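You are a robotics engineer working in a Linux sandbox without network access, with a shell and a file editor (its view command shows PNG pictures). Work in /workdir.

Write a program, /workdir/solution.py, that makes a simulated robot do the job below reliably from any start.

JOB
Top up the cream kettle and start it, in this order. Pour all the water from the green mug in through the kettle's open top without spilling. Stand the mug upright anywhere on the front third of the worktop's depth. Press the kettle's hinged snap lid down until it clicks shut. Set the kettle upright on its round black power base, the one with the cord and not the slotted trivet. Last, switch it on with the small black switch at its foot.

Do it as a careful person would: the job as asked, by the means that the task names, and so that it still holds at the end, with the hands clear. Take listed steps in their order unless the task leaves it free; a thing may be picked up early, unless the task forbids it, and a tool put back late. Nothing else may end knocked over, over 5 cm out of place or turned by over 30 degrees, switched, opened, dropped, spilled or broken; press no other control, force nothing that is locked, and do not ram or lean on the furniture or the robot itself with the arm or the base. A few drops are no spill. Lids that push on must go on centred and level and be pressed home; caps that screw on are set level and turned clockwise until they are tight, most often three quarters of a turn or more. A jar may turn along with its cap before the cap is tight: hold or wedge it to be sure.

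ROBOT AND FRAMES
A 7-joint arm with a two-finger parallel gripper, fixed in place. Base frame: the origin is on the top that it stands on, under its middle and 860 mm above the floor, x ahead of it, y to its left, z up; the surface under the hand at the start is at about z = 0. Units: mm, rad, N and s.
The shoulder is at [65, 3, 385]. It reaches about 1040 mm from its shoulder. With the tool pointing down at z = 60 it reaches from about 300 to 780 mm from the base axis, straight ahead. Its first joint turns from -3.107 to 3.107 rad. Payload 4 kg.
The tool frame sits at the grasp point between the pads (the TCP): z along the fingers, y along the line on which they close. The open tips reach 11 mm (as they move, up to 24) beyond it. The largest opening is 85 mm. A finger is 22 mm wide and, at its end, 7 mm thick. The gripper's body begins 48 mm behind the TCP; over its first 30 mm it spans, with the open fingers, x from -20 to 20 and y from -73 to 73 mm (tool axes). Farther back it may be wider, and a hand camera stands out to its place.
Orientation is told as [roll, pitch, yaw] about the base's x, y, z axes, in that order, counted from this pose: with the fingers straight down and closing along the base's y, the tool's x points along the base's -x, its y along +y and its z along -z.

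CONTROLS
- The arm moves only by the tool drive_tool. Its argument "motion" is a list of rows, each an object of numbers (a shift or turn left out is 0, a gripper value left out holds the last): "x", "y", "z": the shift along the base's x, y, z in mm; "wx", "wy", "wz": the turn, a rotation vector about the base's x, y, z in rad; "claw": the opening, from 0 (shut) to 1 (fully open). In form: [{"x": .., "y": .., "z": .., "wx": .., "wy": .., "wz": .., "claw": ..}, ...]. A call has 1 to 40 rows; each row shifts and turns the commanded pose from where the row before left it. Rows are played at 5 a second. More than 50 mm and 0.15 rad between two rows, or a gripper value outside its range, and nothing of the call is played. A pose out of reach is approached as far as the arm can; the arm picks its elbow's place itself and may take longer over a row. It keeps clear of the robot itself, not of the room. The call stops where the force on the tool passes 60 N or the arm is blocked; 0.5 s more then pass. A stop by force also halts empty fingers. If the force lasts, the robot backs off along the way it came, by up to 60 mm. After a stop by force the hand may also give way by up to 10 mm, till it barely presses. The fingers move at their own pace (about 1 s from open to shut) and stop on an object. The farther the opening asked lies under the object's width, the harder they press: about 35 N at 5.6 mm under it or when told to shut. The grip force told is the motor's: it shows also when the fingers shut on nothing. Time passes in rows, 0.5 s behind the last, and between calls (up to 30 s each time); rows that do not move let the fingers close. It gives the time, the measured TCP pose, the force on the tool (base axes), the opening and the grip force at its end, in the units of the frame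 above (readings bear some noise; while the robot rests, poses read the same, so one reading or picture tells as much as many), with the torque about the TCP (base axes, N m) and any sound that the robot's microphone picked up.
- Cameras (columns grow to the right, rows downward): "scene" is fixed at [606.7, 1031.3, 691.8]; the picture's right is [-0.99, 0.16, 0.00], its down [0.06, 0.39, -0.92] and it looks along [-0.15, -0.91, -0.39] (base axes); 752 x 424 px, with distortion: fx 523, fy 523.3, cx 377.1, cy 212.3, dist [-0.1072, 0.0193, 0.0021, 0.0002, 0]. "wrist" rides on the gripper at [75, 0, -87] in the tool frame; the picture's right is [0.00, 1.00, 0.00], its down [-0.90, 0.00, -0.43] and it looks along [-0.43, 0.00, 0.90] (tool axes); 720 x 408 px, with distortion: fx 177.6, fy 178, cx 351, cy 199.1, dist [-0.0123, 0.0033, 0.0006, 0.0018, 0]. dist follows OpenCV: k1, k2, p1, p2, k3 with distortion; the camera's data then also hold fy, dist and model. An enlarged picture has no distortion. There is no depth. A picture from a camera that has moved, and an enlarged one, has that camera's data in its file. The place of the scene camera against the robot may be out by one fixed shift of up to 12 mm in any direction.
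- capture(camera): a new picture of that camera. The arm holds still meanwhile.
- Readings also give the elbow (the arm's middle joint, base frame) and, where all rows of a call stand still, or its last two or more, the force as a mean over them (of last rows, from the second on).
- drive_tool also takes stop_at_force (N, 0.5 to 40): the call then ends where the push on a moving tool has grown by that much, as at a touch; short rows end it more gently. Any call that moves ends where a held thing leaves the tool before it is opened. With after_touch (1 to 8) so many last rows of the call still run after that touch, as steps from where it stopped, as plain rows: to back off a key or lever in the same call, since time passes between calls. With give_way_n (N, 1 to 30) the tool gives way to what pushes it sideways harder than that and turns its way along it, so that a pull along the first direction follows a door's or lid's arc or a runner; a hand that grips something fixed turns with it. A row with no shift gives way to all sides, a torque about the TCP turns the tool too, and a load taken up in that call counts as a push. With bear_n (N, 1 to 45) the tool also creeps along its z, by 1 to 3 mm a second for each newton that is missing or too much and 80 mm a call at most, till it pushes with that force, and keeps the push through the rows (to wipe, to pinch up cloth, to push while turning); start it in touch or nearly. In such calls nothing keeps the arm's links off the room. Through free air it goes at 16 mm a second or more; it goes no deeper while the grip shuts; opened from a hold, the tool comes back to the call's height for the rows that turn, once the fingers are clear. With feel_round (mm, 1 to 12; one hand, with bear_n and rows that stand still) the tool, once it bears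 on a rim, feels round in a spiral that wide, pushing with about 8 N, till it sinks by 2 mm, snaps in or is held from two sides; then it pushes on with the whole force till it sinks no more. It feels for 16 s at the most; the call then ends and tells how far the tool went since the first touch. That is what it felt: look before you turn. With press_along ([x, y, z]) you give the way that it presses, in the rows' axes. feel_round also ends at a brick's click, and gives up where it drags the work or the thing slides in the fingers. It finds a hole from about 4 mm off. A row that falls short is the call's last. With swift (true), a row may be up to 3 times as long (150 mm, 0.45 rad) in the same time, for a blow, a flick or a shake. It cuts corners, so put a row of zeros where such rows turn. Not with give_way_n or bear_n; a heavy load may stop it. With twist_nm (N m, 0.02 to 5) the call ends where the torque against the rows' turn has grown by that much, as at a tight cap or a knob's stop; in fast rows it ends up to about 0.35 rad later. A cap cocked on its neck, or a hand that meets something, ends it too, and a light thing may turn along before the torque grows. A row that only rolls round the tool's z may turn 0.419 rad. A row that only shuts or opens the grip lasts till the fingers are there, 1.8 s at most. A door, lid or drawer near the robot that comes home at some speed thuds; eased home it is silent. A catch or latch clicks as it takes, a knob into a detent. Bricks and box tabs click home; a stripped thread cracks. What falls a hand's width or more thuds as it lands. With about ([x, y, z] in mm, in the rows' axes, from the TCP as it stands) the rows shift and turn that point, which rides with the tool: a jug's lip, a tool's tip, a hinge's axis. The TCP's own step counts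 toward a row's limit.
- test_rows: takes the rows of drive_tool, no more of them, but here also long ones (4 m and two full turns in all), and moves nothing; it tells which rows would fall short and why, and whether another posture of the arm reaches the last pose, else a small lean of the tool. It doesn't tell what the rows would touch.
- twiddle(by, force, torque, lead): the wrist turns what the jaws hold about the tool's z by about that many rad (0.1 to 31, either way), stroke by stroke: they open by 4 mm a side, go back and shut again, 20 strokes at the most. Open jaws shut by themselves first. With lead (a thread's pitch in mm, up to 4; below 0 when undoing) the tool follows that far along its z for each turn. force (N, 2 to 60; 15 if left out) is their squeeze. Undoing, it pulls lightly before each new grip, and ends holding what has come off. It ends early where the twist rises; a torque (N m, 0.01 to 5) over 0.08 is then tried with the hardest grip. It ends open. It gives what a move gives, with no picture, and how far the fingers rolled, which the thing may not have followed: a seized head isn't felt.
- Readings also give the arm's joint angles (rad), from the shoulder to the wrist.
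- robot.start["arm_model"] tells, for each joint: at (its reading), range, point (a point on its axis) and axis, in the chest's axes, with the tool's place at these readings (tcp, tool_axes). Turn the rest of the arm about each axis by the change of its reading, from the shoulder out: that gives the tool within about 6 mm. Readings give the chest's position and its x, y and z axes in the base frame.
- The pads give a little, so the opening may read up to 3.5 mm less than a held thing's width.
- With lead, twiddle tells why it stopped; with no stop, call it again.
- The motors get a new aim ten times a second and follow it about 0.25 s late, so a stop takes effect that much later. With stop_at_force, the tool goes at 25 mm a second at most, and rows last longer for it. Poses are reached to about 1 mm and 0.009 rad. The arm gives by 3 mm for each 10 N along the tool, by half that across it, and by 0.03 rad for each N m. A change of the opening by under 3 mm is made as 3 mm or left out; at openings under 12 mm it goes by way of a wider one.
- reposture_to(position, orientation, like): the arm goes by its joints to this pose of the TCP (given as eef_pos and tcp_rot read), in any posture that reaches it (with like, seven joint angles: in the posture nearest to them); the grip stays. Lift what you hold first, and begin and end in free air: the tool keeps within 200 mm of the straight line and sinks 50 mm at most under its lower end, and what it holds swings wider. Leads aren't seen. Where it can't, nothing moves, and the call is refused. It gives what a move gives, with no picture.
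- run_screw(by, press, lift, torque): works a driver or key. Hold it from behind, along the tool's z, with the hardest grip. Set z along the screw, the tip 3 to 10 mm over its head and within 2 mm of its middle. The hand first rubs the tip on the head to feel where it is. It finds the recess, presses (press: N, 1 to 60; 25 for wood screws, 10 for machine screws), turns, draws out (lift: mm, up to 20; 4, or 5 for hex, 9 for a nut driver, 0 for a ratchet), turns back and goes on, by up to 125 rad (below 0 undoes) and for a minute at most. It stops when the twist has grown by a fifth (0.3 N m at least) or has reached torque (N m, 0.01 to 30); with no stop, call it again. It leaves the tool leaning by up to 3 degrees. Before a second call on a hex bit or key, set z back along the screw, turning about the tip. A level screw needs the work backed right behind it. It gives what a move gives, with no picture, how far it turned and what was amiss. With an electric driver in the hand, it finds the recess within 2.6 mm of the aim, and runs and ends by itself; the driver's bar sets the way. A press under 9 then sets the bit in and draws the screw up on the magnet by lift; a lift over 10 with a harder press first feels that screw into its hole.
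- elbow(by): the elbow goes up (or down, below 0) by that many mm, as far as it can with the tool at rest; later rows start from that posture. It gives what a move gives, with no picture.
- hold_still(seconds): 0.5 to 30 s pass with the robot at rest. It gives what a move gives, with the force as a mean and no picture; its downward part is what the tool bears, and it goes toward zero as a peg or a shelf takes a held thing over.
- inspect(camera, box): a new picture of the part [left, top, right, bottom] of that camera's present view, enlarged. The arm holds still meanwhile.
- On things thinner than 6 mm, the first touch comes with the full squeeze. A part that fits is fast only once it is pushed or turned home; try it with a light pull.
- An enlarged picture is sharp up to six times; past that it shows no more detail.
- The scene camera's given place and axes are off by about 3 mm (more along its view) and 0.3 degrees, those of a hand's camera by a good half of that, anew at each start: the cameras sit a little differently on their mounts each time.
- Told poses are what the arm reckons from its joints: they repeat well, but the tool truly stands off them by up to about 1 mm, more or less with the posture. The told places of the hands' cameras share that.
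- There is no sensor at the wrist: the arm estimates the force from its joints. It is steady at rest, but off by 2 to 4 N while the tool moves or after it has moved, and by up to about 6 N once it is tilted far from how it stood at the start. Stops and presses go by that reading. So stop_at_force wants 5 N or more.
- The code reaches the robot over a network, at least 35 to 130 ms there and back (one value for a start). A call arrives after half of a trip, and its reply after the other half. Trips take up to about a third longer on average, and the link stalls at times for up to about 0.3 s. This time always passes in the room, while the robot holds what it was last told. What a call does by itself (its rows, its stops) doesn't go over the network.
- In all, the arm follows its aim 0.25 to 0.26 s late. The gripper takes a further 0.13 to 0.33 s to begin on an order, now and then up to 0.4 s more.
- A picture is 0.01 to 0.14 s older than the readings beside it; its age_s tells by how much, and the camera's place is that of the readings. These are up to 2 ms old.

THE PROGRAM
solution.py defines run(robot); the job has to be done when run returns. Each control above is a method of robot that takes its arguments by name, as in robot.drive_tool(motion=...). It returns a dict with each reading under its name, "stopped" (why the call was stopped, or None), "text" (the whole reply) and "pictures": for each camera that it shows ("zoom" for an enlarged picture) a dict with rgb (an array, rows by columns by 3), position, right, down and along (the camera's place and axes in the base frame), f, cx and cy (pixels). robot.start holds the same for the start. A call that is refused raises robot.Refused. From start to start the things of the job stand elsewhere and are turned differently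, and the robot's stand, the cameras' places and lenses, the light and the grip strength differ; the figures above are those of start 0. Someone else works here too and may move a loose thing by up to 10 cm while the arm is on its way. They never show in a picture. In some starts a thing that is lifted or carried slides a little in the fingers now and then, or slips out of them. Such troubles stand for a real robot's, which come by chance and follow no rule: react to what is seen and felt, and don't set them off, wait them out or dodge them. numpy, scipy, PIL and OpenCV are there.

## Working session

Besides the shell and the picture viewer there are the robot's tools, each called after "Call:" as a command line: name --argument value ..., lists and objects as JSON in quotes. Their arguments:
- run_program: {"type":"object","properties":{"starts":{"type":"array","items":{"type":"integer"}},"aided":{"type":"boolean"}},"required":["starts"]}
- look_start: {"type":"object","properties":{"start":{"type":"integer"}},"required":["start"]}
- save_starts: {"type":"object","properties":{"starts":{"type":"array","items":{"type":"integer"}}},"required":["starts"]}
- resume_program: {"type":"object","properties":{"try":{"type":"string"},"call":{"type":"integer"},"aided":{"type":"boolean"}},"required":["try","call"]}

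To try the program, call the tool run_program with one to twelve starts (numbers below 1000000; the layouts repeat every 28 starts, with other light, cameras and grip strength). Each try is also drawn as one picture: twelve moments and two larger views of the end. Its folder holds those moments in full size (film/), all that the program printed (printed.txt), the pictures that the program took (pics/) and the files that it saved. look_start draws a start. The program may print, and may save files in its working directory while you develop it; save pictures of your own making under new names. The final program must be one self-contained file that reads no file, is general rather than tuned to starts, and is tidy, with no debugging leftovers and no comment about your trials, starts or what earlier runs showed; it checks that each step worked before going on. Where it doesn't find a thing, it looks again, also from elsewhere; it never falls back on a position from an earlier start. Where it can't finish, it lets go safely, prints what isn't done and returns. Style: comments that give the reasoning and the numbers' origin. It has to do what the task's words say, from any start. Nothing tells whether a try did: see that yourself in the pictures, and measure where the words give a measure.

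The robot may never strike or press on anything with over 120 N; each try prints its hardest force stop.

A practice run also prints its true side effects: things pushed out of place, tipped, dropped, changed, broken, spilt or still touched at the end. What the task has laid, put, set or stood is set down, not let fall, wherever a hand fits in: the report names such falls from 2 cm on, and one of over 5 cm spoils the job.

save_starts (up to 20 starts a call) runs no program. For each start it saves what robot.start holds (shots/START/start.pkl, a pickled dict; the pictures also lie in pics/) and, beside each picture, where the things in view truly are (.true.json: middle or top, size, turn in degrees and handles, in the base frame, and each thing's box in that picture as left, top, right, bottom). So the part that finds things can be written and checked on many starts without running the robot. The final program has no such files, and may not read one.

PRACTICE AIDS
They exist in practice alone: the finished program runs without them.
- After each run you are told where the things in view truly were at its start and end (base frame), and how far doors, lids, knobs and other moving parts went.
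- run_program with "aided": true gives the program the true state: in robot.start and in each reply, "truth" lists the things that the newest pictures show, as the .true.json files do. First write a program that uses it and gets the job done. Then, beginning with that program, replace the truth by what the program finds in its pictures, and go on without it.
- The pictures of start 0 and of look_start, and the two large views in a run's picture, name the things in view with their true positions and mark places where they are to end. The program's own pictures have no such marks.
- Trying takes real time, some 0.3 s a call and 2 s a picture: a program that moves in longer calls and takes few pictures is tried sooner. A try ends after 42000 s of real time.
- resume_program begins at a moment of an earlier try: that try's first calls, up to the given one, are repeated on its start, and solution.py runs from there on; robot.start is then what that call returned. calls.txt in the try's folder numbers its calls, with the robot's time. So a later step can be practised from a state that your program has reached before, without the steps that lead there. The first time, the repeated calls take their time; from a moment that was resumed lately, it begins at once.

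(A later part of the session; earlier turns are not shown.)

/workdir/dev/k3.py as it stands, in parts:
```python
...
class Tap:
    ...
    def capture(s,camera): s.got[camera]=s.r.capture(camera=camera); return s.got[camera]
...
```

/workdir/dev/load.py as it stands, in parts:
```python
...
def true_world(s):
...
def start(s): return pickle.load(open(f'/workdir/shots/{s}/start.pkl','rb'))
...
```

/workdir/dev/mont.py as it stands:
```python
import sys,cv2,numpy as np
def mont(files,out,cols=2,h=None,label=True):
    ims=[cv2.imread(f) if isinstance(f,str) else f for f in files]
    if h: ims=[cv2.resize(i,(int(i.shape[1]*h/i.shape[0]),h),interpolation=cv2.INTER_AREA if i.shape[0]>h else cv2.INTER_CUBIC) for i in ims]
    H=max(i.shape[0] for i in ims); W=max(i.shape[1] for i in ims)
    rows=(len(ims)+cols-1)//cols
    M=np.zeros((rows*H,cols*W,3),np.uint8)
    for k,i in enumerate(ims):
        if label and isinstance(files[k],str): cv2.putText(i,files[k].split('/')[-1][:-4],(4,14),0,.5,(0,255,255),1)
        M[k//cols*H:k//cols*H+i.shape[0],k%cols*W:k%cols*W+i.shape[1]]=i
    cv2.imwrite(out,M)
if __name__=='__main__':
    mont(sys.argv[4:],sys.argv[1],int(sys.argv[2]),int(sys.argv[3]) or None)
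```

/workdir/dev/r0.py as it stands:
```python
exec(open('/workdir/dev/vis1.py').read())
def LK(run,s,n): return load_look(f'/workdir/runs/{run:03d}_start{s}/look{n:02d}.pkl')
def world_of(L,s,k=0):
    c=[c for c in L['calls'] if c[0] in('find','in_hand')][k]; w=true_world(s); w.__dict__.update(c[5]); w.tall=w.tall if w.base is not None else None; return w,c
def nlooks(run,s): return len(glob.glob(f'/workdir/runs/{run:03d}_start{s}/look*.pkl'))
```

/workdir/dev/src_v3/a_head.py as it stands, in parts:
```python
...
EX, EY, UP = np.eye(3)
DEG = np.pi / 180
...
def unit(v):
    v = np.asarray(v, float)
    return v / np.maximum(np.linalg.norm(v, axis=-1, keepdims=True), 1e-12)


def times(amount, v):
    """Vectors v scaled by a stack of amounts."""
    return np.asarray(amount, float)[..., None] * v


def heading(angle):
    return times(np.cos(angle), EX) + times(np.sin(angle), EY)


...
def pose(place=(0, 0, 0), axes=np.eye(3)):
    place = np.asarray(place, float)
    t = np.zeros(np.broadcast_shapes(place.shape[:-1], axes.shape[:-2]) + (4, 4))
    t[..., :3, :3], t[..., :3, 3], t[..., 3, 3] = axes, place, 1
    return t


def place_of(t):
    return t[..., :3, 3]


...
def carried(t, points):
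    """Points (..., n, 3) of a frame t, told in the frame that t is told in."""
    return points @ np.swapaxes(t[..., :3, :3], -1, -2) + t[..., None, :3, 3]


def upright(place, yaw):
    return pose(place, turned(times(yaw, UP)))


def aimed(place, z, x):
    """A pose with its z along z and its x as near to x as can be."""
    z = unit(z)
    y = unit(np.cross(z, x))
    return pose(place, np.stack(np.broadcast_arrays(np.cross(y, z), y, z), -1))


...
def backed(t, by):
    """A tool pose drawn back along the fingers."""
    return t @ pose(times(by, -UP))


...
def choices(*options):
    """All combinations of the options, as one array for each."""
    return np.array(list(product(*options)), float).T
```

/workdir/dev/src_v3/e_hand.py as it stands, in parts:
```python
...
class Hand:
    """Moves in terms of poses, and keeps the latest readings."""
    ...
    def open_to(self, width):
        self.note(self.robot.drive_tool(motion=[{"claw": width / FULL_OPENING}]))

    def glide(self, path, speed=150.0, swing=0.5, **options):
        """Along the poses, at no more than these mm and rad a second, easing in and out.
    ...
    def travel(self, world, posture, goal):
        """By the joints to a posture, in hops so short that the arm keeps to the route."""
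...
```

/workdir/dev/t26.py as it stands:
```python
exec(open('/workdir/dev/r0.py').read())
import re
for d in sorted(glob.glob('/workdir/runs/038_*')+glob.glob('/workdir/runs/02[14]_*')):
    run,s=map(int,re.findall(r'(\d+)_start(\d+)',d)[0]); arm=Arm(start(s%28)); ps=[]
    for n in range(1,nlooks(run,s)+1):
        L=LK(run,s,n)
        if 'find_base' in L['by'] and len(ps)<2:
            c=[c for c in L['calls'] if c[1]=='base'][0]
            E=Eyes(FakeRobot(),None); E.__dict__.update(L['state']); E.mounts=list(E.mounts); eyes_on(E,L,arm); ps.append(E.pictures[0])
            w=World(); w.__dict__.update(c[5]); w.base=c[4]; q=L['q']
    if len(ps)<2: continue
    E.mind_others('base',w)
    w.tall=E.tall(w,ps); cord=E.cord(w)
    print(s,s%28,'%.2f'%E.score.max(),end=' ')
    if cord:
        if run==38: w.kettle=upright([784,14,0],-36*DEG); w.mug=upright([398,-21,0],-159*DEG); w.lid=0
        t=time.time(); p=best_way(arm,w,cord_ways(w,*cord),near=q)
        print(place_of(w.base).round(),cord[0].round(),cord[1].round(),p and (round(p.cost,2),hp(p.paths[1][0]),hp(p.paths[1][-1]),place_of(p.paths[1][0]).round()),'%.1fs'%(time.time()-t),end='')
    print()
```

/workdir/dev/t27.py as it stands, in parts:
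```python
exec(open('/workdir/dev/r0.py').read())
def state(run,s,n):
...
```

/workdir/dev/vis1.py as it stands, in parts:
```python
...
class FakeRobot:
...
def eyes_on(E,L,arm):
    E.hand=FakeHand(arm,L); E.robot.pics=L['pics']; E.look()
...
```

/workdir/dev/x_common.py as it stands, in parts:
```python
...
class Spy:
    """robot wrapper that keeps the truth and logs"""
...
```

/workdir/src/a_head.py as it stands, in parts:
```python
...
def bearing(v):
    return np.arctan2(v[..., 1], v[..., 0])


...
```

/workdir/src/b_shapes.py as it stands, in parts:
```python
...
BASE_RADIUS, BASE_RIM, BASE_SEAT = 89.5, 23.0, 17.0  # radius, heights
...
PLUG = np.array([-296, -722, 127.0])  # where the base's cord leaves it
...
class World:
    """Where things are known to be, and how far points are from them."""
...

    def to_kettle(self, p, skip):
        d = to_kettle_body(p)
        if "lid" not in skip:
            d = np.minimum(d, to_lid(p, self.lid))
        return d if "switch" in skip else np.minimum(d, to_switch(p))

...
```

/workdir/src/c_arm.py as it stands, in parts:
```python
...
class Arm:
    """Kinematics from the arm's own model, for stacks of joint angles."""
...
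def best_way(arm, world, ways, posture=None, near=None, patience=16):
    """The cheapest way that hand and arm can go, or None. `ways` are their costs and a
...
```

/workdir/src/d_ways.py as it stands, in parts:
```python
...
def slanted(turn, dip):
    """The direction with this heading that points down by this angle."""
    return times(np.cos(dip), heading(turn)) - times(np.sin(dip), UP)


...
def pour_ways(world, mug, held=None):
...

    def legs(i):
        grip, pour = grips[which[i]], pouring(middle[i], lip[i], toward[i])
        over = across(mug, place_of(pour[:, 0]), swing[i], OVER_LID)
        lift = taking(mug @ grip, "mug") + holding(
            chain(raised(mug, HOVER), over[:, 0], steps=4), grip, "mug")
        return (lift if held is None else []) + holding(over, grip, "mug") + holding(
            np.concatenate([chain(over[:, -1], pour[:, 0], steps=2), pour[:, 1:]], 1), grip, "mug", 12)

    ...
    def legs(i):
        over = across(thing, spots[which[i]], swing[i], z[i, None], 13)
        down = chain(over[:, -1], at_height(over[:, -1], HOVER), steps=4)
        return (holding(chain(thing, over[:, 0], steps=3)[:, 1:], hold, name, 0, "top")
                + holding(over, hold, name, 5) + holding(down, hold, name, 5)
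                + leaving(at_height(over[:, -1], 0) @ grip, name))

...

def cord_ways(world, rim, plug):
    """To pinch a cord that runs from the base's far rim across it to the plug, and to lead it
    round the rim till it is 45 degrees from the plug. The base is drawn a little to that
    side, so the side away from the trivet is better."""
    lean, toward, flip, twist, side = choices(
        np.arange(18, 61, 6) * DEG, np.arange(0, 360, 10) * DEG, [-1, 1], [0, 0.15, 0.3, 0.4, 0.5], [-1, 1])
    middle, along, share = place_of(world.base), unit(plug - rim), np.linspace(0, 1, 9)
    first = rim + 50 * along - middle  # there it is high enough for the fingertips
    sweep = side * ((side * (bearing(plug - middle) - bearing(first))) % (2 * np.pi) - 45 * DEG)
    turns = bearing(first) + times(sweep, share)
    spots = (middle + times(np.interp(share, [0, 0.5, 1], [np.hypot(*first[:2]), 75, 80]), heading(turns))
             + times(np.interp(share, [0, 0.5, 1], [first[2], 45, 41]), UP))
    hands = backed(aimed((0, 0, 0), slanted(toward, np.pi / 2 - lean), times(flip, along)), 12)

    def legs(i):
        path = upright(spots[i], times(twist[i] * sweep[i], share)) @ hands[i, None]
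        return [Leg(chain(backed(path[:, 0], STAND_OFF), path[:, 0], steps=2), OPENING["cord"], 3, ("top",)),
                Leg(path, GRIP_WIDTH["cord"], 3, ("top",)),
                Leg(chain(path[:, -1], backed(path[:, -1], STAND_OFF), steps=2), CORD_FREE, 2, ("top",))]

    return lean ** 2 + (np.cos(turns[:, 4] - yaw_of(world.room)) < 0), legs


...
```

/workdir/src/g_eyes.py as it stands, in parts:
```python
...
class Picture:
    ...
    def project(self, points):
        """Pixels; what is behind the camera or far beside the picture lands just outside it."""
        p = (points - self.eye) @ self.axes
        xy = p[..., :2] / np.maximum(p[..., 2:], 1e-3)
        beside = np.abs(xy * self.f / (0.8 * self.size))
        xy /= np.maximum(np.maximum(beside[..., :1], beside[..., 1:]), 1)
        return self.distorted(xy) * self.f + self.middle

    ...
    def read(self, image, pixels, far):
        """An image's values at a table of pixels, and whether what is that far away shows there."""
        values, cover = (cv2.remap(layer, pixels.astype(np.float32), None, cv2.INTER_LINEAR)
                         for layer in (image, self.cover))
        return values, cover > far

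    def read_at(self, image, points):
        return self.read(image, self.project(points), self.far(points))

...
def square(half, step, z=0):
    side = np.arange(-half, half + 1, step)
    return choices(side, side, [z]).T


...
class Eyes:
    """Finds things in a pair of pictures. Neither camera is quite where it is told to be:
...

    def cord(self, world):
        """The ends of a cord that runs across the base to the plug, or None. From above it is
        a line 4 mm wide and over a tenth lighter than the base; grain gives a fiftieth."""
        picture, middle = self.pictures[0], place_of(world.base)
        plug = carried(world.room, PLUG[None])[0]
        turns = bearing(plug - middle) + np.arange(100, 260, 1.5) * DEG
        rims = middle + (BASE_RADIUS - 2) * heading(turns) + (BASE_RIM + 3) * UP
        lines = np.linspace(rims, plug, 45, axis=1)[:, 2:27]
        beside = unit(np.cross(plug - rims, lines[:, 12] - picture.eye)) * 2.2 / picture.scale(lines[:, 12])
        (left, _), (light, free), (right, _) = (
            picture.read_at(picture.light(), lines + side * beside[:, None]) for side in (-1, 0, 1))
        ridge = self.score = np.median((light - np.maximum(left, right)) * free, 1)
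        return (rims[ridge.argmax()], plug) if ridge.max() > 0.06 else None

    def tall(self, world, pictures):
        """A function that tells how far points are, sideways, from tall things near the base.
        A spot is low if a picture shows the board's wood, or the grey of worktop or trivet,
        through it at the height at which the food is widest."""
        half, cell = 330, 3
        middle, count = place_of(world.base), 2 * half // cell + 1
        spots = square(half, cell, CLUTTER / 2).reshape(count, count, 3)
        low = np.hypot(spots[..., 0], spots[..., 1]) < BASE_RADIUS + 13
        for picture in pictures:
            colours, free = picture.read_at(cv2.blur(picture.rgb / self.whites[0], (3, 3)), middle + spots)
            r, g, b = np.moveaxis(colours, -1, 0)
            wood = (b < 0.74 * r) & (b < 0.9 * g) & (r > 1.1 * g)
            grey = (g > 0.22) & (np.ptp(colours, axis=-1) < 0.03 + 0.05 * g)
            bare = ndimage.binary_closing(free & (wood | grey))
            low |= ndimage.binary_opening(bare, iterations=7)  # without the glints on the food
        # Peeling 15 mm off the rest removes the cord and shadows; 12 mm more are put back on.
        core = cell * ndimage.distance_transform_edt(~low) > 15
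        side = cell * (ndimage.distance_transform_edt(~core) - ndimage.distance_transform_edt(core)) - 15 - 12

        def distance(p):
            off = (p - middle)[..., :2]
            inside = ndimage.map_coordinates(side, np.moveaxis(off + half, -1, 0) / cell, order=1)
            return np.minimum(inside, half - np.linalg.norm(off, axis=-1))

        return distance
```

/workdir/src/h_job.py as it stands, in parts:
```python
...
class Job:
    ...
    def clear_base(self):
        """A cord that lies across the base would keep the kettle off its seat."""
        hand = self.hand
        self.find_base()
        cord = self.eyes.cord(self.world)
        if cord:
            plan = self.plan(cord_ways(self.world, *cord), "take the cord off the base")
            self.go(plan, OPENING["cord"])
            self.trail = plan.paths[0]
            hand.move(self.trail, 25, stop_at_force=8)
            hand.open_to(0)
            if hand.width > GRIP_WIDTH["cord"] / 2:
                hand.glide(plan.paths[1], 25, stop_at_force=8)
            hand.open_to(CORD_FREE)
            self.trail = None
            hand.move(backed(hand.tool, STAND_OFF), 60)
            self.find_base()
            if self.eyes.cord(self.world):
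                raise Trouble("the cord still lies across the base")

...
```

View /workdir/view/a.png

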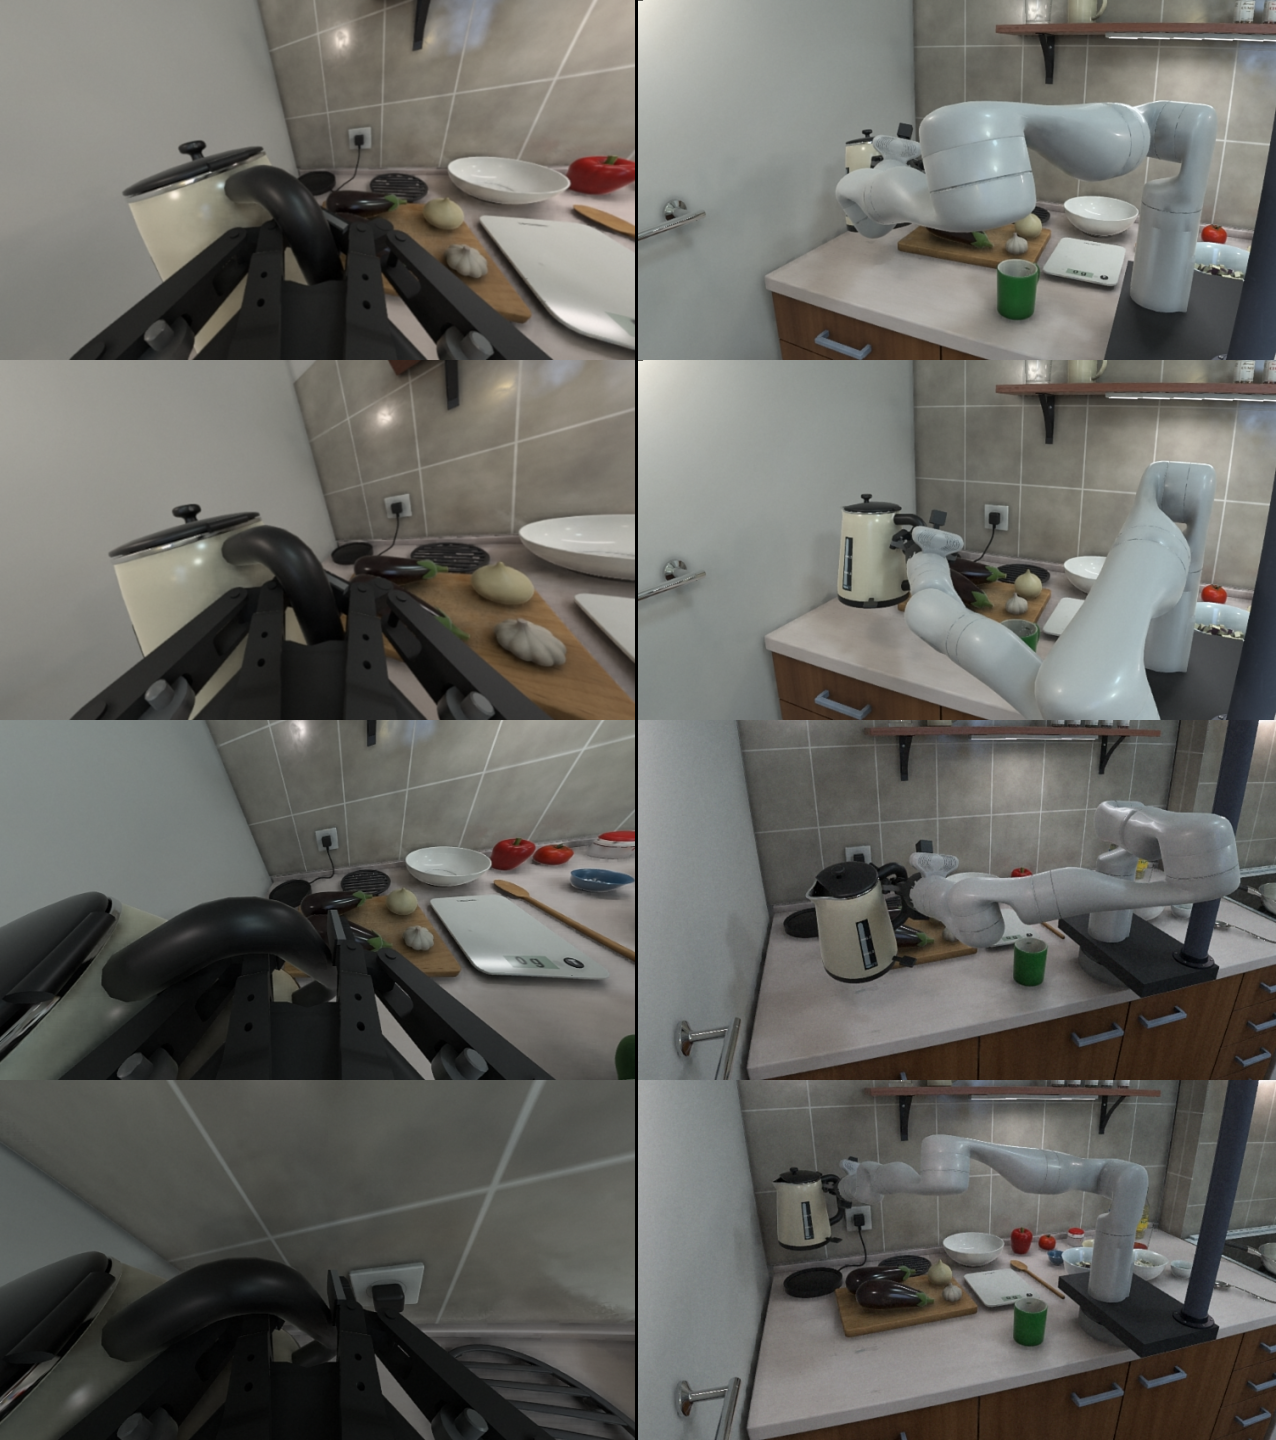

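```bash
cd /workdir && for s in 601 629; do echo == $s; cut -c1-130 runs/039_start$s/spy.txt | awk '/find_base/{f=1} f' | grep "clear_bas drive\|seat_kett drive\|TROUBLE\|find base\|plan clear\|find_base>look" | awk '/LOOK/{printf "[%s] ",$2; next} 1' | head -34; done
```

```text
== 601
[19]     find base at [ 703 -539    0] chg - ERR - q 0.24 [213 174] 1.5s lid 0
[20]     find base at [ 703 -540    0] chg [ 0 -1  0] [0 0 0] ERR - q 0.22 [279 174] 1.8s lid 0
    plan plan clear_base 1.11 0.2s
  109 clear_bas drive 207.6 [ 665 -481  126] F [ 0  2 -1] w 26.4 0   
  110 clear_bas drive 212.3 [ 722 -503   60] F [-1  1 -2] w 26.4 0   
  111 seat_kett drive 213.9 [ 722 -503   60] F [-1  1 -2] w 4.8 34   
  112 seat_kett drive 216.5 [ 746 -522   58] F [-2 -2 -1] w 4.8 35 stopped in row 10: the force on the tool changed by as much   
  113 seat_kett drive 217.9 [ 747 -521   58] F [ 0  0 -2] w 17.5 0   
  114 clear_bas drive 220.5 [ 695 -490  125] F [ 2  0 -4] w 17.5 0   
[21]     find base at [ 713 -540    0] chg [11  1  0] [0 0 0] ERR - q 0.29 [246 171] 0.1s lid 0
[22]     find base at [ 714 -542    0] chg [ 1 -2  0] [0 0 0] ERR - q 0.26 [280 171] 0.1s lid 0
  157 seat_kett drive 304.5 [572 -26 122] F [ 1 -1  2] w 24.5 34   
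  158 seat_kett drive 307.3 [570 -26 138] F [ -1   0 -17] w 31.9 35   
  159 seat_kett drive 310.8 [572 -26 274] F [ -1   2 -16] w 32.9 36   
  162 seat_kett drive 321.7 [ 597 -556  276] F [  1  -1 -14] w 33.6 35   
  165 seat_kett drive 326.8 [ 597 -558  281] F [  0  -3 -16] w 34.1 34   
  166 seat_kett drive 329.6 [ 598 -578  200] F [ 0  1 -8] w 35.5 32   
    TROUBLE a move was stopped: stopped in row 6: the force on the tool changed by as much as was asked; the commanded pose now li
    TROUBLE the kettle is not seen in the hand
[35]     find base at [ 682 -540    0] chg [0 4 0] [0 0 0] ERR - q 0.25 [244 175] 0.6s lid 0
[36]     find base at [ 684 -542    0] chg [ 1 -2  0] [0 0 0] ERR - q 0.24 [292 175] 2.0s lid 0
    plan plan clear_base 0.93 0.7s
  211 clear_bas drive 415.9 [ 699 -519  132] F [ 0 -1 -1] w 26.4 0   
  212 clear_bas drive 420.7 [ 730 -571   66] F [0 1 1] w 26.4 0   
  213 seat_kett drive 422.1 [ 730 -571   66] F [ 0  1 -1] w 0.0 28   
  214 seat_kett drive 423.6 [ 730 -571   66] F [ 0  1 -1] w 18.0 0   
  215 clear_bas drive 426.2 [ 700 -519  133] F [ 1 -2 -2] w 18.0 0   
[37]     find base at [ 683 -540    0] chg [-1  2  0] [0 0 0] ERR - q 0.25 [214 175] 1.9s lid 0
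[38]     find base at [ 683 -542    0] chg [ 0 -2  0] [0 0 0] ERR - q 0.22 [337 175] 2.5s lid 0
    TROUBLE the cord still lies across the base
[41]     find base at [ 683 -539    0] chg [0 3 0] [0 0 0] ERR - q 0.28 [215 175] 0.1s lid 0
[42]     find base at [ 683 -542    0] chg [ 0 -2  0] [0 0 0] ERR - q 0.27 [337 175] 0.1s lid 0
    plan plan clear_base 0.94 0.2s
  245 clear_bas drive 473.8 [ 694 -466  128] F [-3  0  0] w 26.4 0   
== 629
[32]     find base at [ 703 -540    0] chg - ERR - q 0.31 [244 189] 0.5s lid 0
[33]     find base at [ 702 -542    0] chg [-1 -2  0] [0 0 0] ERR - q 0.30 [279 189] 0.1s lid 0
    plan plan clear_base 1.14 0.2s
  174 clear_bas drive 327.4 [ 664 -483  126] F [ 0  0 -1] w 26.0 0   
  175 clear_bas drive 332.2 [ 720 -503   60] F [0 1 0] w 26.0 0   
  176 seat_kett drive 333.6 [ 720 -503   59] F [0 1 0] w 4.8 27   
  177 seat_kett drive 337.1 [ 760 -540   59] F [-3 -1 -1] w 4.8 27 stopped in row 14: the force on the tool changed by as much   
  178 seat_kett drive 338.3 [ 760 -539   58] F [ 0  1 -2] w 18.1 0   
  179 clear_bas drive 341.0 [ 711 -503  126] F [-1 -1 -1] w 18.1 0   
[34]     find base at [ 719 -542    0] chg [17  0  0] [0 0 0] ERR - q 0.34 [243 188] 0.1s lid 0
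[35]     find base at [ 719 -544    0] chg [ 0 -2  0] [0 0 0] ERR - q 0.35 [248 187] 0.1s lid 0
    TROUBLE the cord still lies across the base
[38]     find base at [ 718 -544    0] chg [-1  0  0] [0 0 0] ERR - q 0.37 [246 188] 0.1s lid 0
[39]     find base at [ 718 -543    0] chg [0 0 0] [0 0 0] ERR - q 0.32 [338 188] 0.1s lid 0
  234 seat_kett drive 437.0 [569 -23 122] F [2 0 0] w 23.9 26   
  235 seat_kett drive 440.3 [568 -24 137] F [ -1   0 -14] w 36.0 26   
  236 seat_kett drive 443.2 [568 -22 274] F [ -1   1 -14] w 38.8 25   
  239 seat_kett drive 453.8 [ 598 -552  282] F [ -1   1 -14] w 37.9 25   
  242 seat_kett drive 458.4 [ 600 -556  281] F [ -1   1 -13] w 37.9 25   
  243 seat_kett drive 461.3 [ 598 -576  201] F [  0   3 -10] w 37.9 25   
  248 seat_kett drive 471.1 [ 598 -569  147] F [-2  4 -5] w 34.9 20 stopped in row 15: the force on the tool changed by as much   
  249 seat_kett drive 473.3 [ 598 -568  147] F [0 2 0] w 49.6 1   
  250 seat_kett drive 476.8 [ 606 -564  134] F [-2  0  0] w 49.1 0   
  251 seat_kett drive 478.1 [ 606 -564  134] F [-2  0  0] w 46.3 0   
    TROUBLE the kettle is not seen standing anywhere
    TROUBLE the kettle is not seen standing anywhere
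    TROUBLE the kettle is not seen standing anywhere
    TROUBLE the kettle is not seen standing anywhere
    TROUBLE the kettle is not seen standing anywhere
```

```bash
cd /workdir && cat > dev/v21.py <<'EOF'
exec(open('/workdir/dev/r0.py').read())
from mont import mont
ims=[]
for a in sys.argv[1:]:
    run,s=map(int,a.split(':')); arm=Arm(start(s%28)); k=0
    for n in range(1,nlooks(run,s)+1):
        L=LK(run,s,n)
        if 'find_base' in L['by']:
            k+=1
            if k%2 or k>8: continue
            c=[c for c in L['calls'] if c[1]=='base'][0]
            E=Eyes(FakeRobot(),None); E.__dict__.update(L['state']); E.mounts=list(E.mounts); eyes_on(E,L,arm); P=E.pictures[0]
            w=World(); w.__dict__.update(c[5]); w.base=c[4]; cord=E.cord(w)
            px=P.project(place_of(c[4])[None])[0]; im=cv2.getRectSubPix(P.rgb,(130,130),tuple(map(float,px))); im=cv2.resize((255*(im/255.)**.55).astype(np.uint8)[...,::-1].copy(),(390,390),interpolation=cv2.INTER_CUBIC)
            if cord:
                for p in (P.project(np.array(cord))-px+65)*3: cv2.circle(im,tuple(p.astype(int)),3,(0,0,255),-1)
            cv2.putText(im,'%d:%d %.2f'%(s,n,E.score.max()),(5,20),0,.6,(0,255,255),2); ims.append(im)
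mont(ims,'/workdir/view/a.png',4,390)
EOF
OMP_NUM_THREADS=1 python3 dev/v21.py 39:601 39:629
```

```text
(no output)
```

View /workdir/view/a.png

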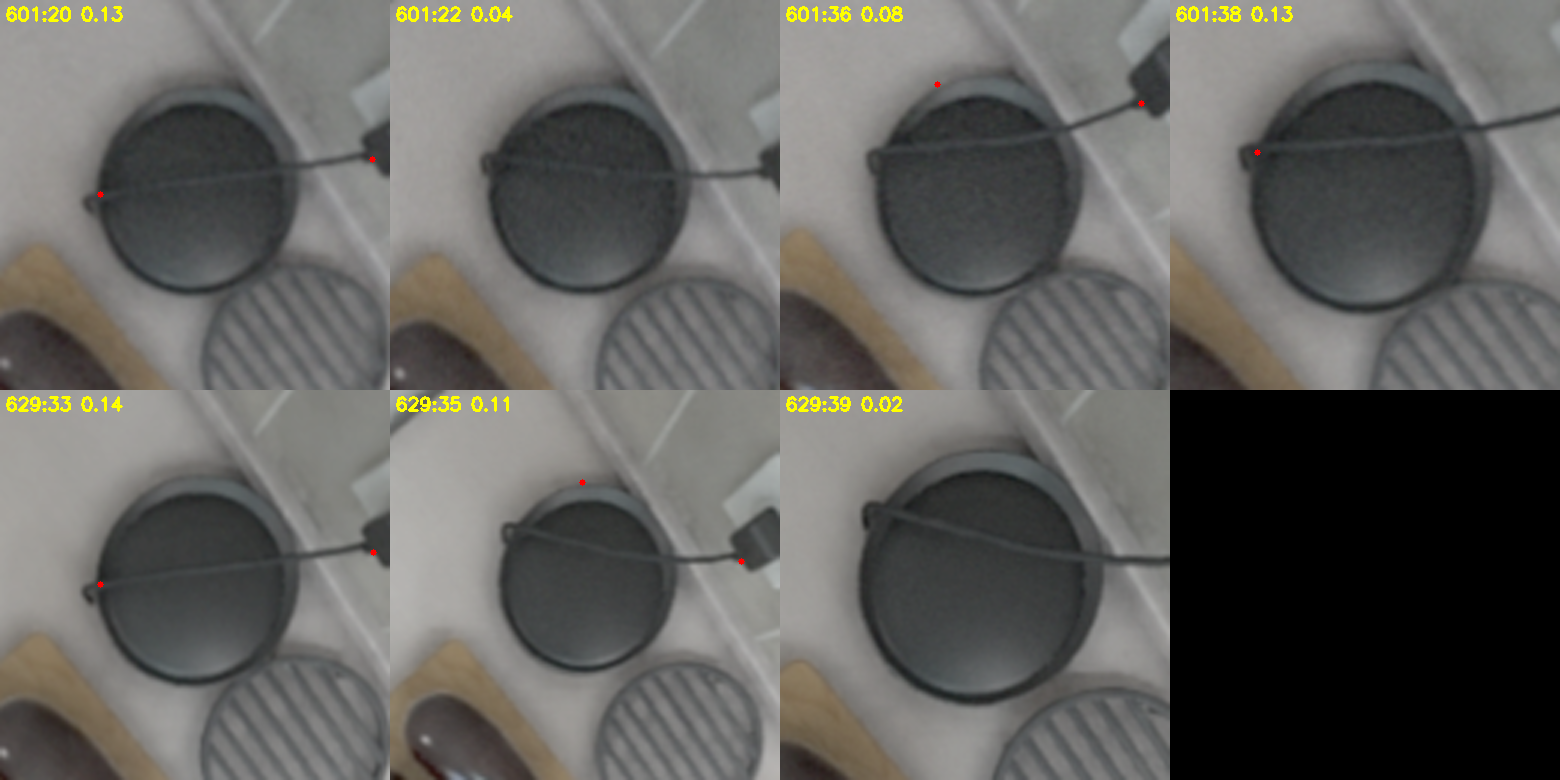

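```bash
cd /workdir && export OMP_NUM_THREADS=1 OPENBLAS_NUM_THREADS=1 && python3 - <<'PY'
import re
def cut(f,a,b,new):
    s=open(f).read(); i=s.index(a); j=s.index(b,i); open(f,'w').write(s[:i]+new+s[j:])
cut('src/g_eyes.py','    def cord(self, world):','    def tall(','''    def cord(self, world):
        """Where a cord that runs across the base to the plug comes over the far rim, or None.
        From above, it is a thin line a tenth lighter or darker than the smooth seat."""
        middle = place_of(world.base) + (BASE_RIM + 3) * UP
        frames = upright(middle, bearing(world.plug() - middle) + np.arange(-50, 51, 2) * DEG)
        grid = square(72, 2).reshape(73, 73, 3)
        inside, picture, best = np.linalg.norm(grid, axis=-1) < 68, self.pictures[0], (0.05, None)
        self.score = 0
        for frame in frames:
            light, free = picture.read_at(picture.light(), carried(frame, grid))
            light = ndimage.uniform_filter1d(light, 9, 0)
            left, right = light - np.roll(light, 3, 1), light - np.roll(light, -3, 1)
            ridge = np.minimum(np.abs(left), np.abs(right)) * (left * right > 0) * free * inside
            ridge = np.minimum(ridge, 0.15).sum(0) / np.maximum(inside.sum(0), 50)
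            self.score = max(self.score, ridge.max())
            if ridge.max() > best[0]:
                aside = grid[0, ridge.argmax(), 1]
                best = ridge.max(), carried(frame, np.array([[-np.sqrt(BASE_RADIUS ** 2 - aside ** 2), aside, 0]]))[0]
        return best[1]

''')
s=open('src/b_shapes.py').read()
s=s.replace('''    def to_kettle(self, p, skip):''','''    def plug(self):
        return carried(self.room, PLUG[None])[0]

    def to_kettle(self, p, skip):''')
open('src/b_shapes.py','w').write(s)
PY
cat > dev/v22.py <<'EOF'
exec(open('/workdir/dev/r0.py').read())
import re
for d in sorted(sum([glob.glob('/workdir/runs/%s_*'%a) for a in sys.argv[1:]],[])):
    run,s=map(int,re.findall(r'(\d+)_start(\d+)',d)[0]); arm=Arm(start(s%28)); k=0; o=[]
    for n in range(1,nlooks(run,s)+1):
        L=LK(run,s,n)
        if 'find_base' in L['by']:
            k+=1
            if k%2 or k>8: continue
            c=[c for c in L['calls'] if c[1]=='base'][0]
            E=Eyes(FakeRobot(),None); E.__dict__.update(L['state']); E.mounts=list(E.mounts); eyes_on(E,L,arm)
            w=World(); w.__dict__.update(c[5]); w.base=c[4]; cord=E.cord(w)
            o.append('%.3f'%E.score+('' if cord is None else '@%.0f'%(bearing(cord-place_of(w.base))/DEG)))
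    if o: print('%d/%d:'%(s,s%28),*o,end=' | ')
EOF
python3 dev/v22.py 021 024 037 038 039
```

```text
508/4: 0.051@6 | 510/6: 0.062@-23 | 511/7: 0.051@54 0.042 | 513/9: 0.051@-46 | 515/11: 0.064@7 | 516/12: 0.051@9 | 517/13: 0.145@54 0.147@54 0.146@53 0.144@62 | 519/15: 0.062@20 | 520/16: 0.051@-47 | 521/17: 0.059@-29 | 522/18: 0.066@35 0.056@-29 | 530/26: 0.050@8 0.051@-14 0.054@1 0.045 | 535/3: 0.051@2 | 538/6: 0.066@1 | 546/14: 0.048 | 550/18: 0.058@13 0.058@17 | 552/20: 0.047 | 554/22: 0.051@8 | 555/23: 0.049 | 556/24: 0.050@-2 | 557/25: 0.051@-1 | 558/26: 0.054@-38 | 559/27: 0.053@9 | 579/19: 0.061@-38 | 517/13: 0.041 | 125/13: 0.138@54 | 153/13: 0.130@54 | 181/13: 0.147@54 | 41/13: 0.128@54 | 69/13: 0.145@55 | 588/0: 0.068@-22 0.046 | 589/1: 0.038 | 590/2: 0.050@4 | 593/5: 0.044 | 594/6: 0.063@2 0.062@-31 0.063@8 0.061@4 | 595/7: 0.050 | 598/10: 0.047 | 601/13: 0.128@53 0.113@35 0.150@34 0.150@34 | 602/14: 0.051@0 | 606/18: 0.055@21 | 629/13: 0.133@54 0.129@22 0.148@22 | 630/14: 0.053@3 | 
```

```bash
cd /workdir && export OMP_NUM_THREADS=1 OPENBLAS_NUM_THREADS=1 && sed -i 's/axis=-1) < 68, self.pictures\[0\], (0.05, None)/axis=-1) < 60, self.pictures[0], (0.075, None)/; s/np.maximum(inside.sum(0), 50)/np.maximum(inside.sum(0), 44)/' src/g_eyes.py && python3 dev/v22.py 021 024 037 038 039
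```

```text
508/4: 0.014 | 510/6: 0.015 | 511/7: 0.006 0.007 | 513/9: 0.027 | 515/11: 0.023 | 516/12: 0.020 | 517/13: 0.144@54 0.146@54 0.148@53 0.146@62 | 519/15: 0.032 | 520/16: 0.027 | 521/17: 0.014 | 522/18: 0.052 0.046 | 530/26: 0.009 0.008 0.011 0.010 | 535/3: 0.031 | 538/6: 0.039 | 546/14: 0.013 | 550/18: 0.023 0.025 | 552/20: 0.025 | 554/22: 0.026 | 555/23: 0.045 | 556/24: 0.041 | 557/25: 0.016 | 558/26: 0.049 | 559/27: 0.023 | 579/19: 0.017 | 517/13: 0.034 | 125/13: 0.144@54 | 153/13: 0.128@54 | 181/13: 0.146@54 | 41/13: 0.126@54 | 69/13: 0.145@55 | 588/0: 0.013 0.015 | 589/1: 0.031 | 590/2: 0.020 | 593/5: 0.020 | 594/6: 0.009 0.012 0.015 0.008 | 595/7: 0.018 | 598/10: 0.024 | 601/13: 0.132@53 0.108@35 0.150@34 0.150@34 | 602/14: 0.015 | 606/18: 0.022 | 629/13: 0.135@54 0.137@22 0.150@20 | 630/14: 0.007 | 
```

```bash
cd /workdir && export OMP_NUM_THREADS=1 OPENBLAS_NUM_THREADS=1 && python3 - <<'PY'
def sub(f,a,b):
    s=open(f).read(); assert s.count(a)==1,(f,a,s.count(a)); open(f,'w').write(s.replace(a,b))
def cut(f,a,b,new):
    s=open(f).read(); i=s.index(a); j=s.index(b,i); open(f,'w').write(s[:i]+new+s[j:])
sub('src/g_eyes.py','(0.075, None)','(0.08, None)')
sub('src/d_ways.py','def cord_ways(world, rim, plug):','def cord_ways(world, rim):')
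sub('src/d_ways.py','''    middle, along, share = place_of(world.base), unit(plug - rim), np.linspace(0, 1, 9)
''','''    middle, plug, share = place_of(world.base), world.plug(), np.linspace(0, 1, 9)
    along = unit(plug - rim)
''')
sub('src/h_job.py','''        if cord:
            plan = self.plan(cord_ways(self.world, *cord)''','''        if cord is not None:
            plan = self.plan(cord_ways(self.world, cord)''')
sub('src/h_job.py','''            if self.eyes.cord(self.world):''','''            if self.eyes.cord(self.world) is not None:''')
PY
cat > dev/x6.py <<'EOF'
def run(robot):
    S=Spy(robot); h=Hand(S); W=true_world(13); W.kettle=upright([784,14,0],-36*DEG); W.mug=upright([398,-21,0],-159*DEG); W.lid=0
    W.base=upright([703,-540,0],0); rim=place_of(W.base)+89.5*heading(53.5*DEG)+26*UP; view=h.tool; qv=h.q
    def rep(t,pic=False):
        r=S.hold_still(seconds=.5)
        if pic: S.capture(camera='wrist')
        k=S.T.get('kettle base'); print(t,k and [k['top'],k['yaw']], place_of(h.tool).round(),np.round(r['wrist_force'],1),h.stopped and h.stopped[:20],h.width)
    p=best_way(h.arm,W,cord_ways(W,rim),near=h.q); print(p.cost)
    h.travel(W,p.posture,p.paths[0][0]); h.open_to(26)
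    path=p.paths[1]; sp=place_of(path@pose(12*UP)); print(np.linalg.norm(sp-W.plug(),axis=1).round())
    h.glide(p.paths[0],25,stop_at_force=8); rep('down'); h.open_to(0); rep('shut')
    for q in path[1:]:
        h.glide(q,25,stop_at_force=20); rep('lead',True)
    h.open_to(18); rep('open'); h.glide(p.paths[2],60); rep('up',True)
    h.travel(W,qv,view); h.open_to(85); rep('view',True)
EOF
dev/mk.sh x6.py; grep -n "" runs/039_start601/calls.txt | sed -n 100,108p | cut -c1-120; grep -n "LOOK 20" runs/039_start601/spy.txt; cat dev/last.py
```

```text
100:100 189.2 s capture
101:101 189.3 s capture
102:102 192.9 s reposture_to
103:103 194.6 s reposture_to
104:104 196.4 s reposture_to
105:105 198.8 s reposture_to
106:106 201.1 s reposture_to
107:107 203.6 s reposture_to
108:108 206.0 s reposture_to
87:    LOOK 20 call 101 clear_base>find_base>look
import cv2,glob,numpy as np,sys,json
d=sorted(glob.glob('/workdir/runs/*_start*'))[-1] if len(sys.argv)<3 else '/workdir/runs/'+sys.argv[2]
ims=[]
for x in sorted(glob.glob(d+'/pics/*wrist.png'))[-int(sys.argv[1]):]:
    p=json.load(open(x[:-3]+'json')); im=cv2.imread(x); A=np.array([p['right'],p['down'],p['along']]); q=A@(np.array([699,-537,40])-p['position']); c=(q[:2]/q[2]*p['f']+[p['cx'],p['cy']]); r=int(190*p['f']/q[2])
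    im=cv2.resize(cv2.getRectSubPix(im,(2*r,2*r),tuple(map(float,c))),(500,500),interpolation=cv2.INTER_CUBIC); ims.append((255*(im/255.)**.55).astype(np.uint8))
cv2.imwrite('/workdir/view/l13.png',np.hstack(ims))
```

Call:
resume_program --try "039_start601" --call 101 --aided true

```text
start 601: the program ran to its end; ended at 253 s after 46 calls; force stops 0; side effects: none; picture: runs/040_start601/film.png
truly, at the start (base frame, mm): mug middle [404.0, -25.0, 48.0], turned 145.0 degrees; kettle middle [808.0, -6.0, 98.0], turned -36.0 degrees; worktop top [164.0, -32.0, 0.0], turned 180.0 degrees; kettle lid middle [826.0, -18.0, 256.0], turned to 81.9 degrees (shut 0.0, open 82.0); kettle base top [699.0, -537.0, 17.0], turned 10.0 degrees; kettle switch middle [771.0, -98.0, 22.0], turned to -0.0 degrees (shut 0.0, open 14.0)
truly, at the end (base frame, mm): mug middle [381.0, -29.0, 48.0], turned -148.0 degrees; kettle middle [809.0, -6.0, 98.0], turned -36.0 degrees; worktop top [164.0, -32.0, 0.0], turned 180.0 degrees; kettle lid middle [787.0, 11.0, 199.0], turned to -0.0 degrees (shut 0.0, open 82.0); kettle base top [698.0, -539.0, 17.0], turned -92.0 degrees; kettle switch middle [771.0, -98.0, 22.0], turned to 0.0 degrees (shut 0.0, open 14.0); tumbler middle [500.0, -560.0, 626.0], turned 180.0 degrees; kettle base plug middle [650.0, -631.0, 160.0], turned 179.0 degrees; aubergine middle [619.0, -350.0, 62.0], turned -168.0 degrees; aubergine middle [599.0, -235.0, 63.0], turned 172.0 degrees; kettle base cord middle [703.0, -596.0, 71.0]; mug middle [360.0, -560.0, 628.0], turned 155.0 degrees; wooden board middle [570.0, -290.0, 11.0], turned -177.0 degrees; onion middle [445.0, -350.0, 61.0], turned 180.0 degrees; kettle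 base middle [698.0, -539.0, 12.0], turned -112.0 degrees; trivet middle [519.0, -525.0, 9.0], turned 180.0 degrees
truly, parts that move: kettle lid turns from 0 (shut) to 82 (open) degrees: 81.9 at the start, -0 to 81.9 on the way, -0 at the end; kettle switch turns from 0 (shut) to 14 (open) degrees: -0 at the start, -0 to -0 on the way, 0 at the end; kitchen scale tare button slides from 0 (shut) to 2 (open) mm: -0 at the start, -0 to -0 on the way, -0 at the end; top wide drawer slides from 0 (shut) to 380 (open) mm: 0 at the start, 0 to 0 on the way, 0 at the end
1.1831754856084866
[160. 165. 168. 166. 162. 150. 137. 124. 110.]
down [[699.0, -537.0, 17.0], 10.0] [ 723. -501.   57.] [-1.6  0.7 -0.3] None 26.4
shut [[699.0, -537.0, 17.0], 10.0] [ 723. -501.   58.] [-1.8  0.5 -0.2] None 4.8
lead [[706.0, -540.0, 17.0], 1.0] [ 737. -508.   58.] [-2.8 -0.7 -0.4] None 4.8
lead [[711.0, -540.0, 17.0], -10.0] [ 750. -519.   58.] [-4.6 -2.1  0.6] None 4.8
lead [[717.0, -540.0, 17.0], -22.0] [ 762. -532.   56.] [-8.8 -5.6  4.1] None 4.8
lead [[723.0, -540.0, 17.0], -33.0] [ 770. -549.   52.] [-9.9 -2.9  4.9] None 4.8
lead [[726.0, -540.0, 17.0], -44.0] [ 770. -562.   47.] [-1.9  3.1  1.2] None 4.8
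lead [[718.0, -540.0, 17.0], -66.0] [ 754. -588.   50.] [-0.1  2.4 -1.2] None 4.8
lead [[711.0, -540.0, 17.0], -78.0] [ 736. -601.   50.] [ 1.4  1.9 -1.3] None 4.8
lead [[704.0, -539.0, 17.0], -89.0] [ 717. -610.   49.] [ 2.5  1.4 -1.2] None 4.8
open [[704.0, -540.0, 17.0], -89.0] [ 717. -610.   49.] [ 0.5  2.  -0.6] None 17.5
up [[698.0, -539.0, 17.0], -92.0] [ 696. -546.  110.] [ 0.3 -1.5 -1.1] None 17.5
view [[698.0, -539.0, 17.0], -92.0] [ 669. -386.  406.] [-2.7 -0.4 -1.8] None 85.2
```

```bash
cd /workdir && export OMP_NUM_THREADS=1 OPENBLAS_NUM_THREADS=1 && python3 - <<'PY'
def cut(f,a,b,new):
    s=open(f).read(); i=s.index(a); j=s.index(b,i); open(f,'w').write(s[:i]+new+s[j:])
cut('src/d_ways.py','def cord_ways(','    def legs(i):\n        path = upright(spots','''def cord_ways(world, rim):
    """To pinch a cord that runs from the base's far rim across it to the plug, 50 mm along,
    where a finger fits under it, and to lead it round till it is 45 degrees from the plug. It
    is taut, so the pinch may get no farther from the plug. The base turns along and is drawn
    a little to that side, so the side away from the trivet is better."""
    lean, toward, flip, twist, side = choices(
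        np.arange(18, 61, 6) * DEG, np.arange(0, 360, 10) * DEG, [-1, 1], [0, 0.15, 0.3, 0.4, 0.5], [-1, 1])
    middle, plug, share = place_of(world.base), world.plug(), np.linspace(0, 1, 9)
    sweep = side * ((side * (bearing(plug - middle) - bearing(rim - middle))) % (2 * np.pi) - 45 * DEG)
    turns = bearing(rim - middle) + times(sweep, share)
    cords = middle + times(BASE_RADIUS - 10 * share, heading(turns)) + (rim[2] + 15 * share) * UP[:, None].T.T.T - plug
    hands = backed(aimed((0, 0, 0), slanted(toward, np.pi / 2 - lean), times(flip, plug - rim)), 12)

''')
s=open('src/d_ways.py').read()
s=s.replace('''    cords = middle + times(BASE_RADIUS - 10 * share, heading(turns)) + (rim[2] + 15 * share) * UP[:, None].T.T.T - plug
''','''    cords = middle + times(BASE_RADIUS - 10 * share, heading(turns)) + times(rim[2], UP) - plug
    spots = plug + times(np.minimum(np.linalg.norm(cords, axis=-1), np.linalg.norm(rim - plug) - 50), unit(cords))
    spots[..., 2] = np.maximum(spots[..., 2], 42)
''')
open('src/d_ways.py','w').write(s)
PY
sed -i 's/cord=E.cord(w)/cord=E.cord(w)/; s/if cord:/if cord is not None:/; s/cord_ways(w,\*cord)/cord_ways(w,cord)/; s/cord\[0\].round(),cord\[1\].round()/cord.round()/; s/E.score.max()/E.score/' dev/t26.py; sed -i "s#glob.glob('/workdir/runs/02\[14\]_\*')#glob.glob('/workdir/runs/021_*517')+glob.glob('/workdir/runs/039_*6[02][19]')#" dev/t26.py; python3 dev/t26.py; dev/mk.sh x6.py
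```

```text
517 13 0.14 [ 702. -540.    0.] [ 755. -468.   26.] (np.float64(1.05), (-20, 48), (-60, 48), array([ 722., -501.,   59.])) 0.2s
125 13 0.14 [ 702. -540.    0.] [ 755. -468.   26.] (np.float64(1.04), (-20, 48), (-60, 48), array([ 721., -501.,   58.])) 0.2s
153 13 0.13 [ 701. -541.    0.] [ 754. -469.   26.] (np.float64(1.06), (-20, 48), (-60, 48), array([ 721., -502.,   59.])) 0.2s
181 13 0.15 [ 701. -540.    0.] [ 753. -467.   26.] (np.float64(1.04), (-20, 48), (-60, 48), array([ 721., -501.,   59.])) 0.2s
41 13 0.13 [ 701. -541.    0.] [ 754. -468.   26.] (np.float64(1.15), (-20, 42), (-74, 42), array([ 720., -501.,   58.])) 0.2s
69 13 0.14 [ 702. -542.    0.] [ 753. -469.   26.] (np.float64(1.28), (-20, 36), (-74, 36), array([ 720., -501.,   57.])) 0.3s
601 13 0.13 [ 703. -540.    0.] [ 756. -468.   26.] (np.float64(1.09), (-20, 48), (-60, 48), array([ 723., -502.,   59.])) 0.2s
629 13 0.14 [ 702. -542.    0.] [ 755. -470.   26.] (np.float64(1.08), (-20, 48), (-60, 48), array([ 722., -503.,   59.])) 0.2s
```

Call:
resume_program --try "039_start601" --call 101 --aided true

```text
start 601: the program ran to its end; ended at 254 s after 47 calls; force stops 0; side effects: none; picture: runs/041_start601/film.png
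truly, at the start (base frame, mm): mug middle [404.0, -25.0, 48.0], turned 145.0 degrees; kettle middle [808.0, -6.0, 98.0], turned -36.0 degrees; worktop top [164.0, -32.0, 0.0], turned 180.0 degrees; kettle lid middle [826.0, -18.0, 256.0], turned to 81.9 degrees (shut 0.0, open 82.0); kettle base top [699.0, -537.0, 17.0], turned 10.0 degrees; kettle switch middle [771.0, -98.0, 22.0], turned to -0.0 degrees (shut 0.0, open 14.0)
truly, at the end (base frame, mm): mug middle [381.0, -29.0, 48.0], turned -148.0 degrees; kettle middle [809.0, -6.0, 98.0], turned -36.0 degrees; worktop top [164.0, -32.0, 0.0], turned 180.0 degrees; kettle lid middle [787.0, 11.0, 199.0], turned to -0.0 degrees (shut 0.0, open 82.0); kettle base top [699.0, -539.0, 17.0], turned -97.0 degrees; kettle switch middle [771.0, -98.0, 22.0], turned to 0.0 degrees (shut 0.0, open 14.0); tumbler middle [500.0, -560.0, 626.0], turned 180.0 degrees; kettle base plug middle [650.0, -631.0, 160.0], turned 180.0 degrees; aubergine middle [619.0, -350.0, 62.0], turned -168.0 degrees; aubergine middle [599.0, -235.0, 63.0], turned 172.0 degrees; kettle base cord middle [695.0, -594.0, 71.0]; mug middle [360.0, -560.0, 628.0], turned 155.0 degrees; wooden board middle [570.0, -290.0, 11.0], turned -177.0 degrees; onion middle [445.0, -350.0, 61.0], turned 180.0 degrees; kettle base middle [699.0, -539.0, 12.0], turned -117.0 degrees; trivet middle [520.0, -525.0, 9.0], turned 180.0 degrees
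truly, parts that move: kettle lid turns from 0 (shut) to 82 (open) degrees: 81.9 at the start, -0 to 81.9 on the way, -0 at the end; kettle switch turns from 0 (shut) to 14 (open) degrees: -0 at the start, -0 to -0 on the way, 0 at the end
1.1246604263386502
[160. 160. 160. 160. 157. 153. 140. 124. 109.]
down [[699.0, -537.0, 17.0], 10.0] [ 722. -501.   58.] [ 1.1 -0.5 -0.6] None 26.4
shut [[699.0, -537.0, 17.0], 10.0] [ 722. -500.   58.] [ 0.7 -0.4 -0.6] None 4.8
lead [[705.0, -540.0, 17.0], -2.0] [ 738. -513.   56.] [-0.7  1.1 -1.8] None 4.8
lead [[709.0, -540.0, 17.0], -14.0] [ 750. -526.   54.] [-3.1  1.5  0.7] None 4.8
lead [[712.0, -540.0, 17.0], -24.0] [ 760. -541.   51.] [-2.8  0.3  2.3] None 4.8
lead [[718.0, -540.0, 17.0], -38.0] [ 766. -558.   49.] [0.  1.1 0.6] None 4.8
lead [[722.0, -540.0, 17.0], -51.0] [ 767. -574.   50.] [-0.1  4.7 -0.9] None 4.8
lead [[721.0, -540.0, 17.0], -66.0] [ 756. -590.   50.] [ 1.2  3.  -3.3] None 4.8
lead [[717.0, -540.0, 17.0], -80.0] [ 739. -603.   50.] [ 3.   4.3 -1. ] None 4.8
lead [[708.0, -540.0, 17.0], -91.0] [ 717. -609.   50.] [ 2.5  2.3 -0.6] None 4.8
open [[708.0, -540.0, 17.0], -91.0] [ 717. -609.   50.] [2.4 1.2 0.3] None 18.0
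up [[699.0, -539.0, 17.0], -97.0] [ 697. -546.  111.] [-0.6 -0.9 -2.3] None 18.0
view [[699.0, -539.0, 17.0], -97.0] [ 669. -387.  406.] [-1.4 -0.2 -2.1] None 85.2
```

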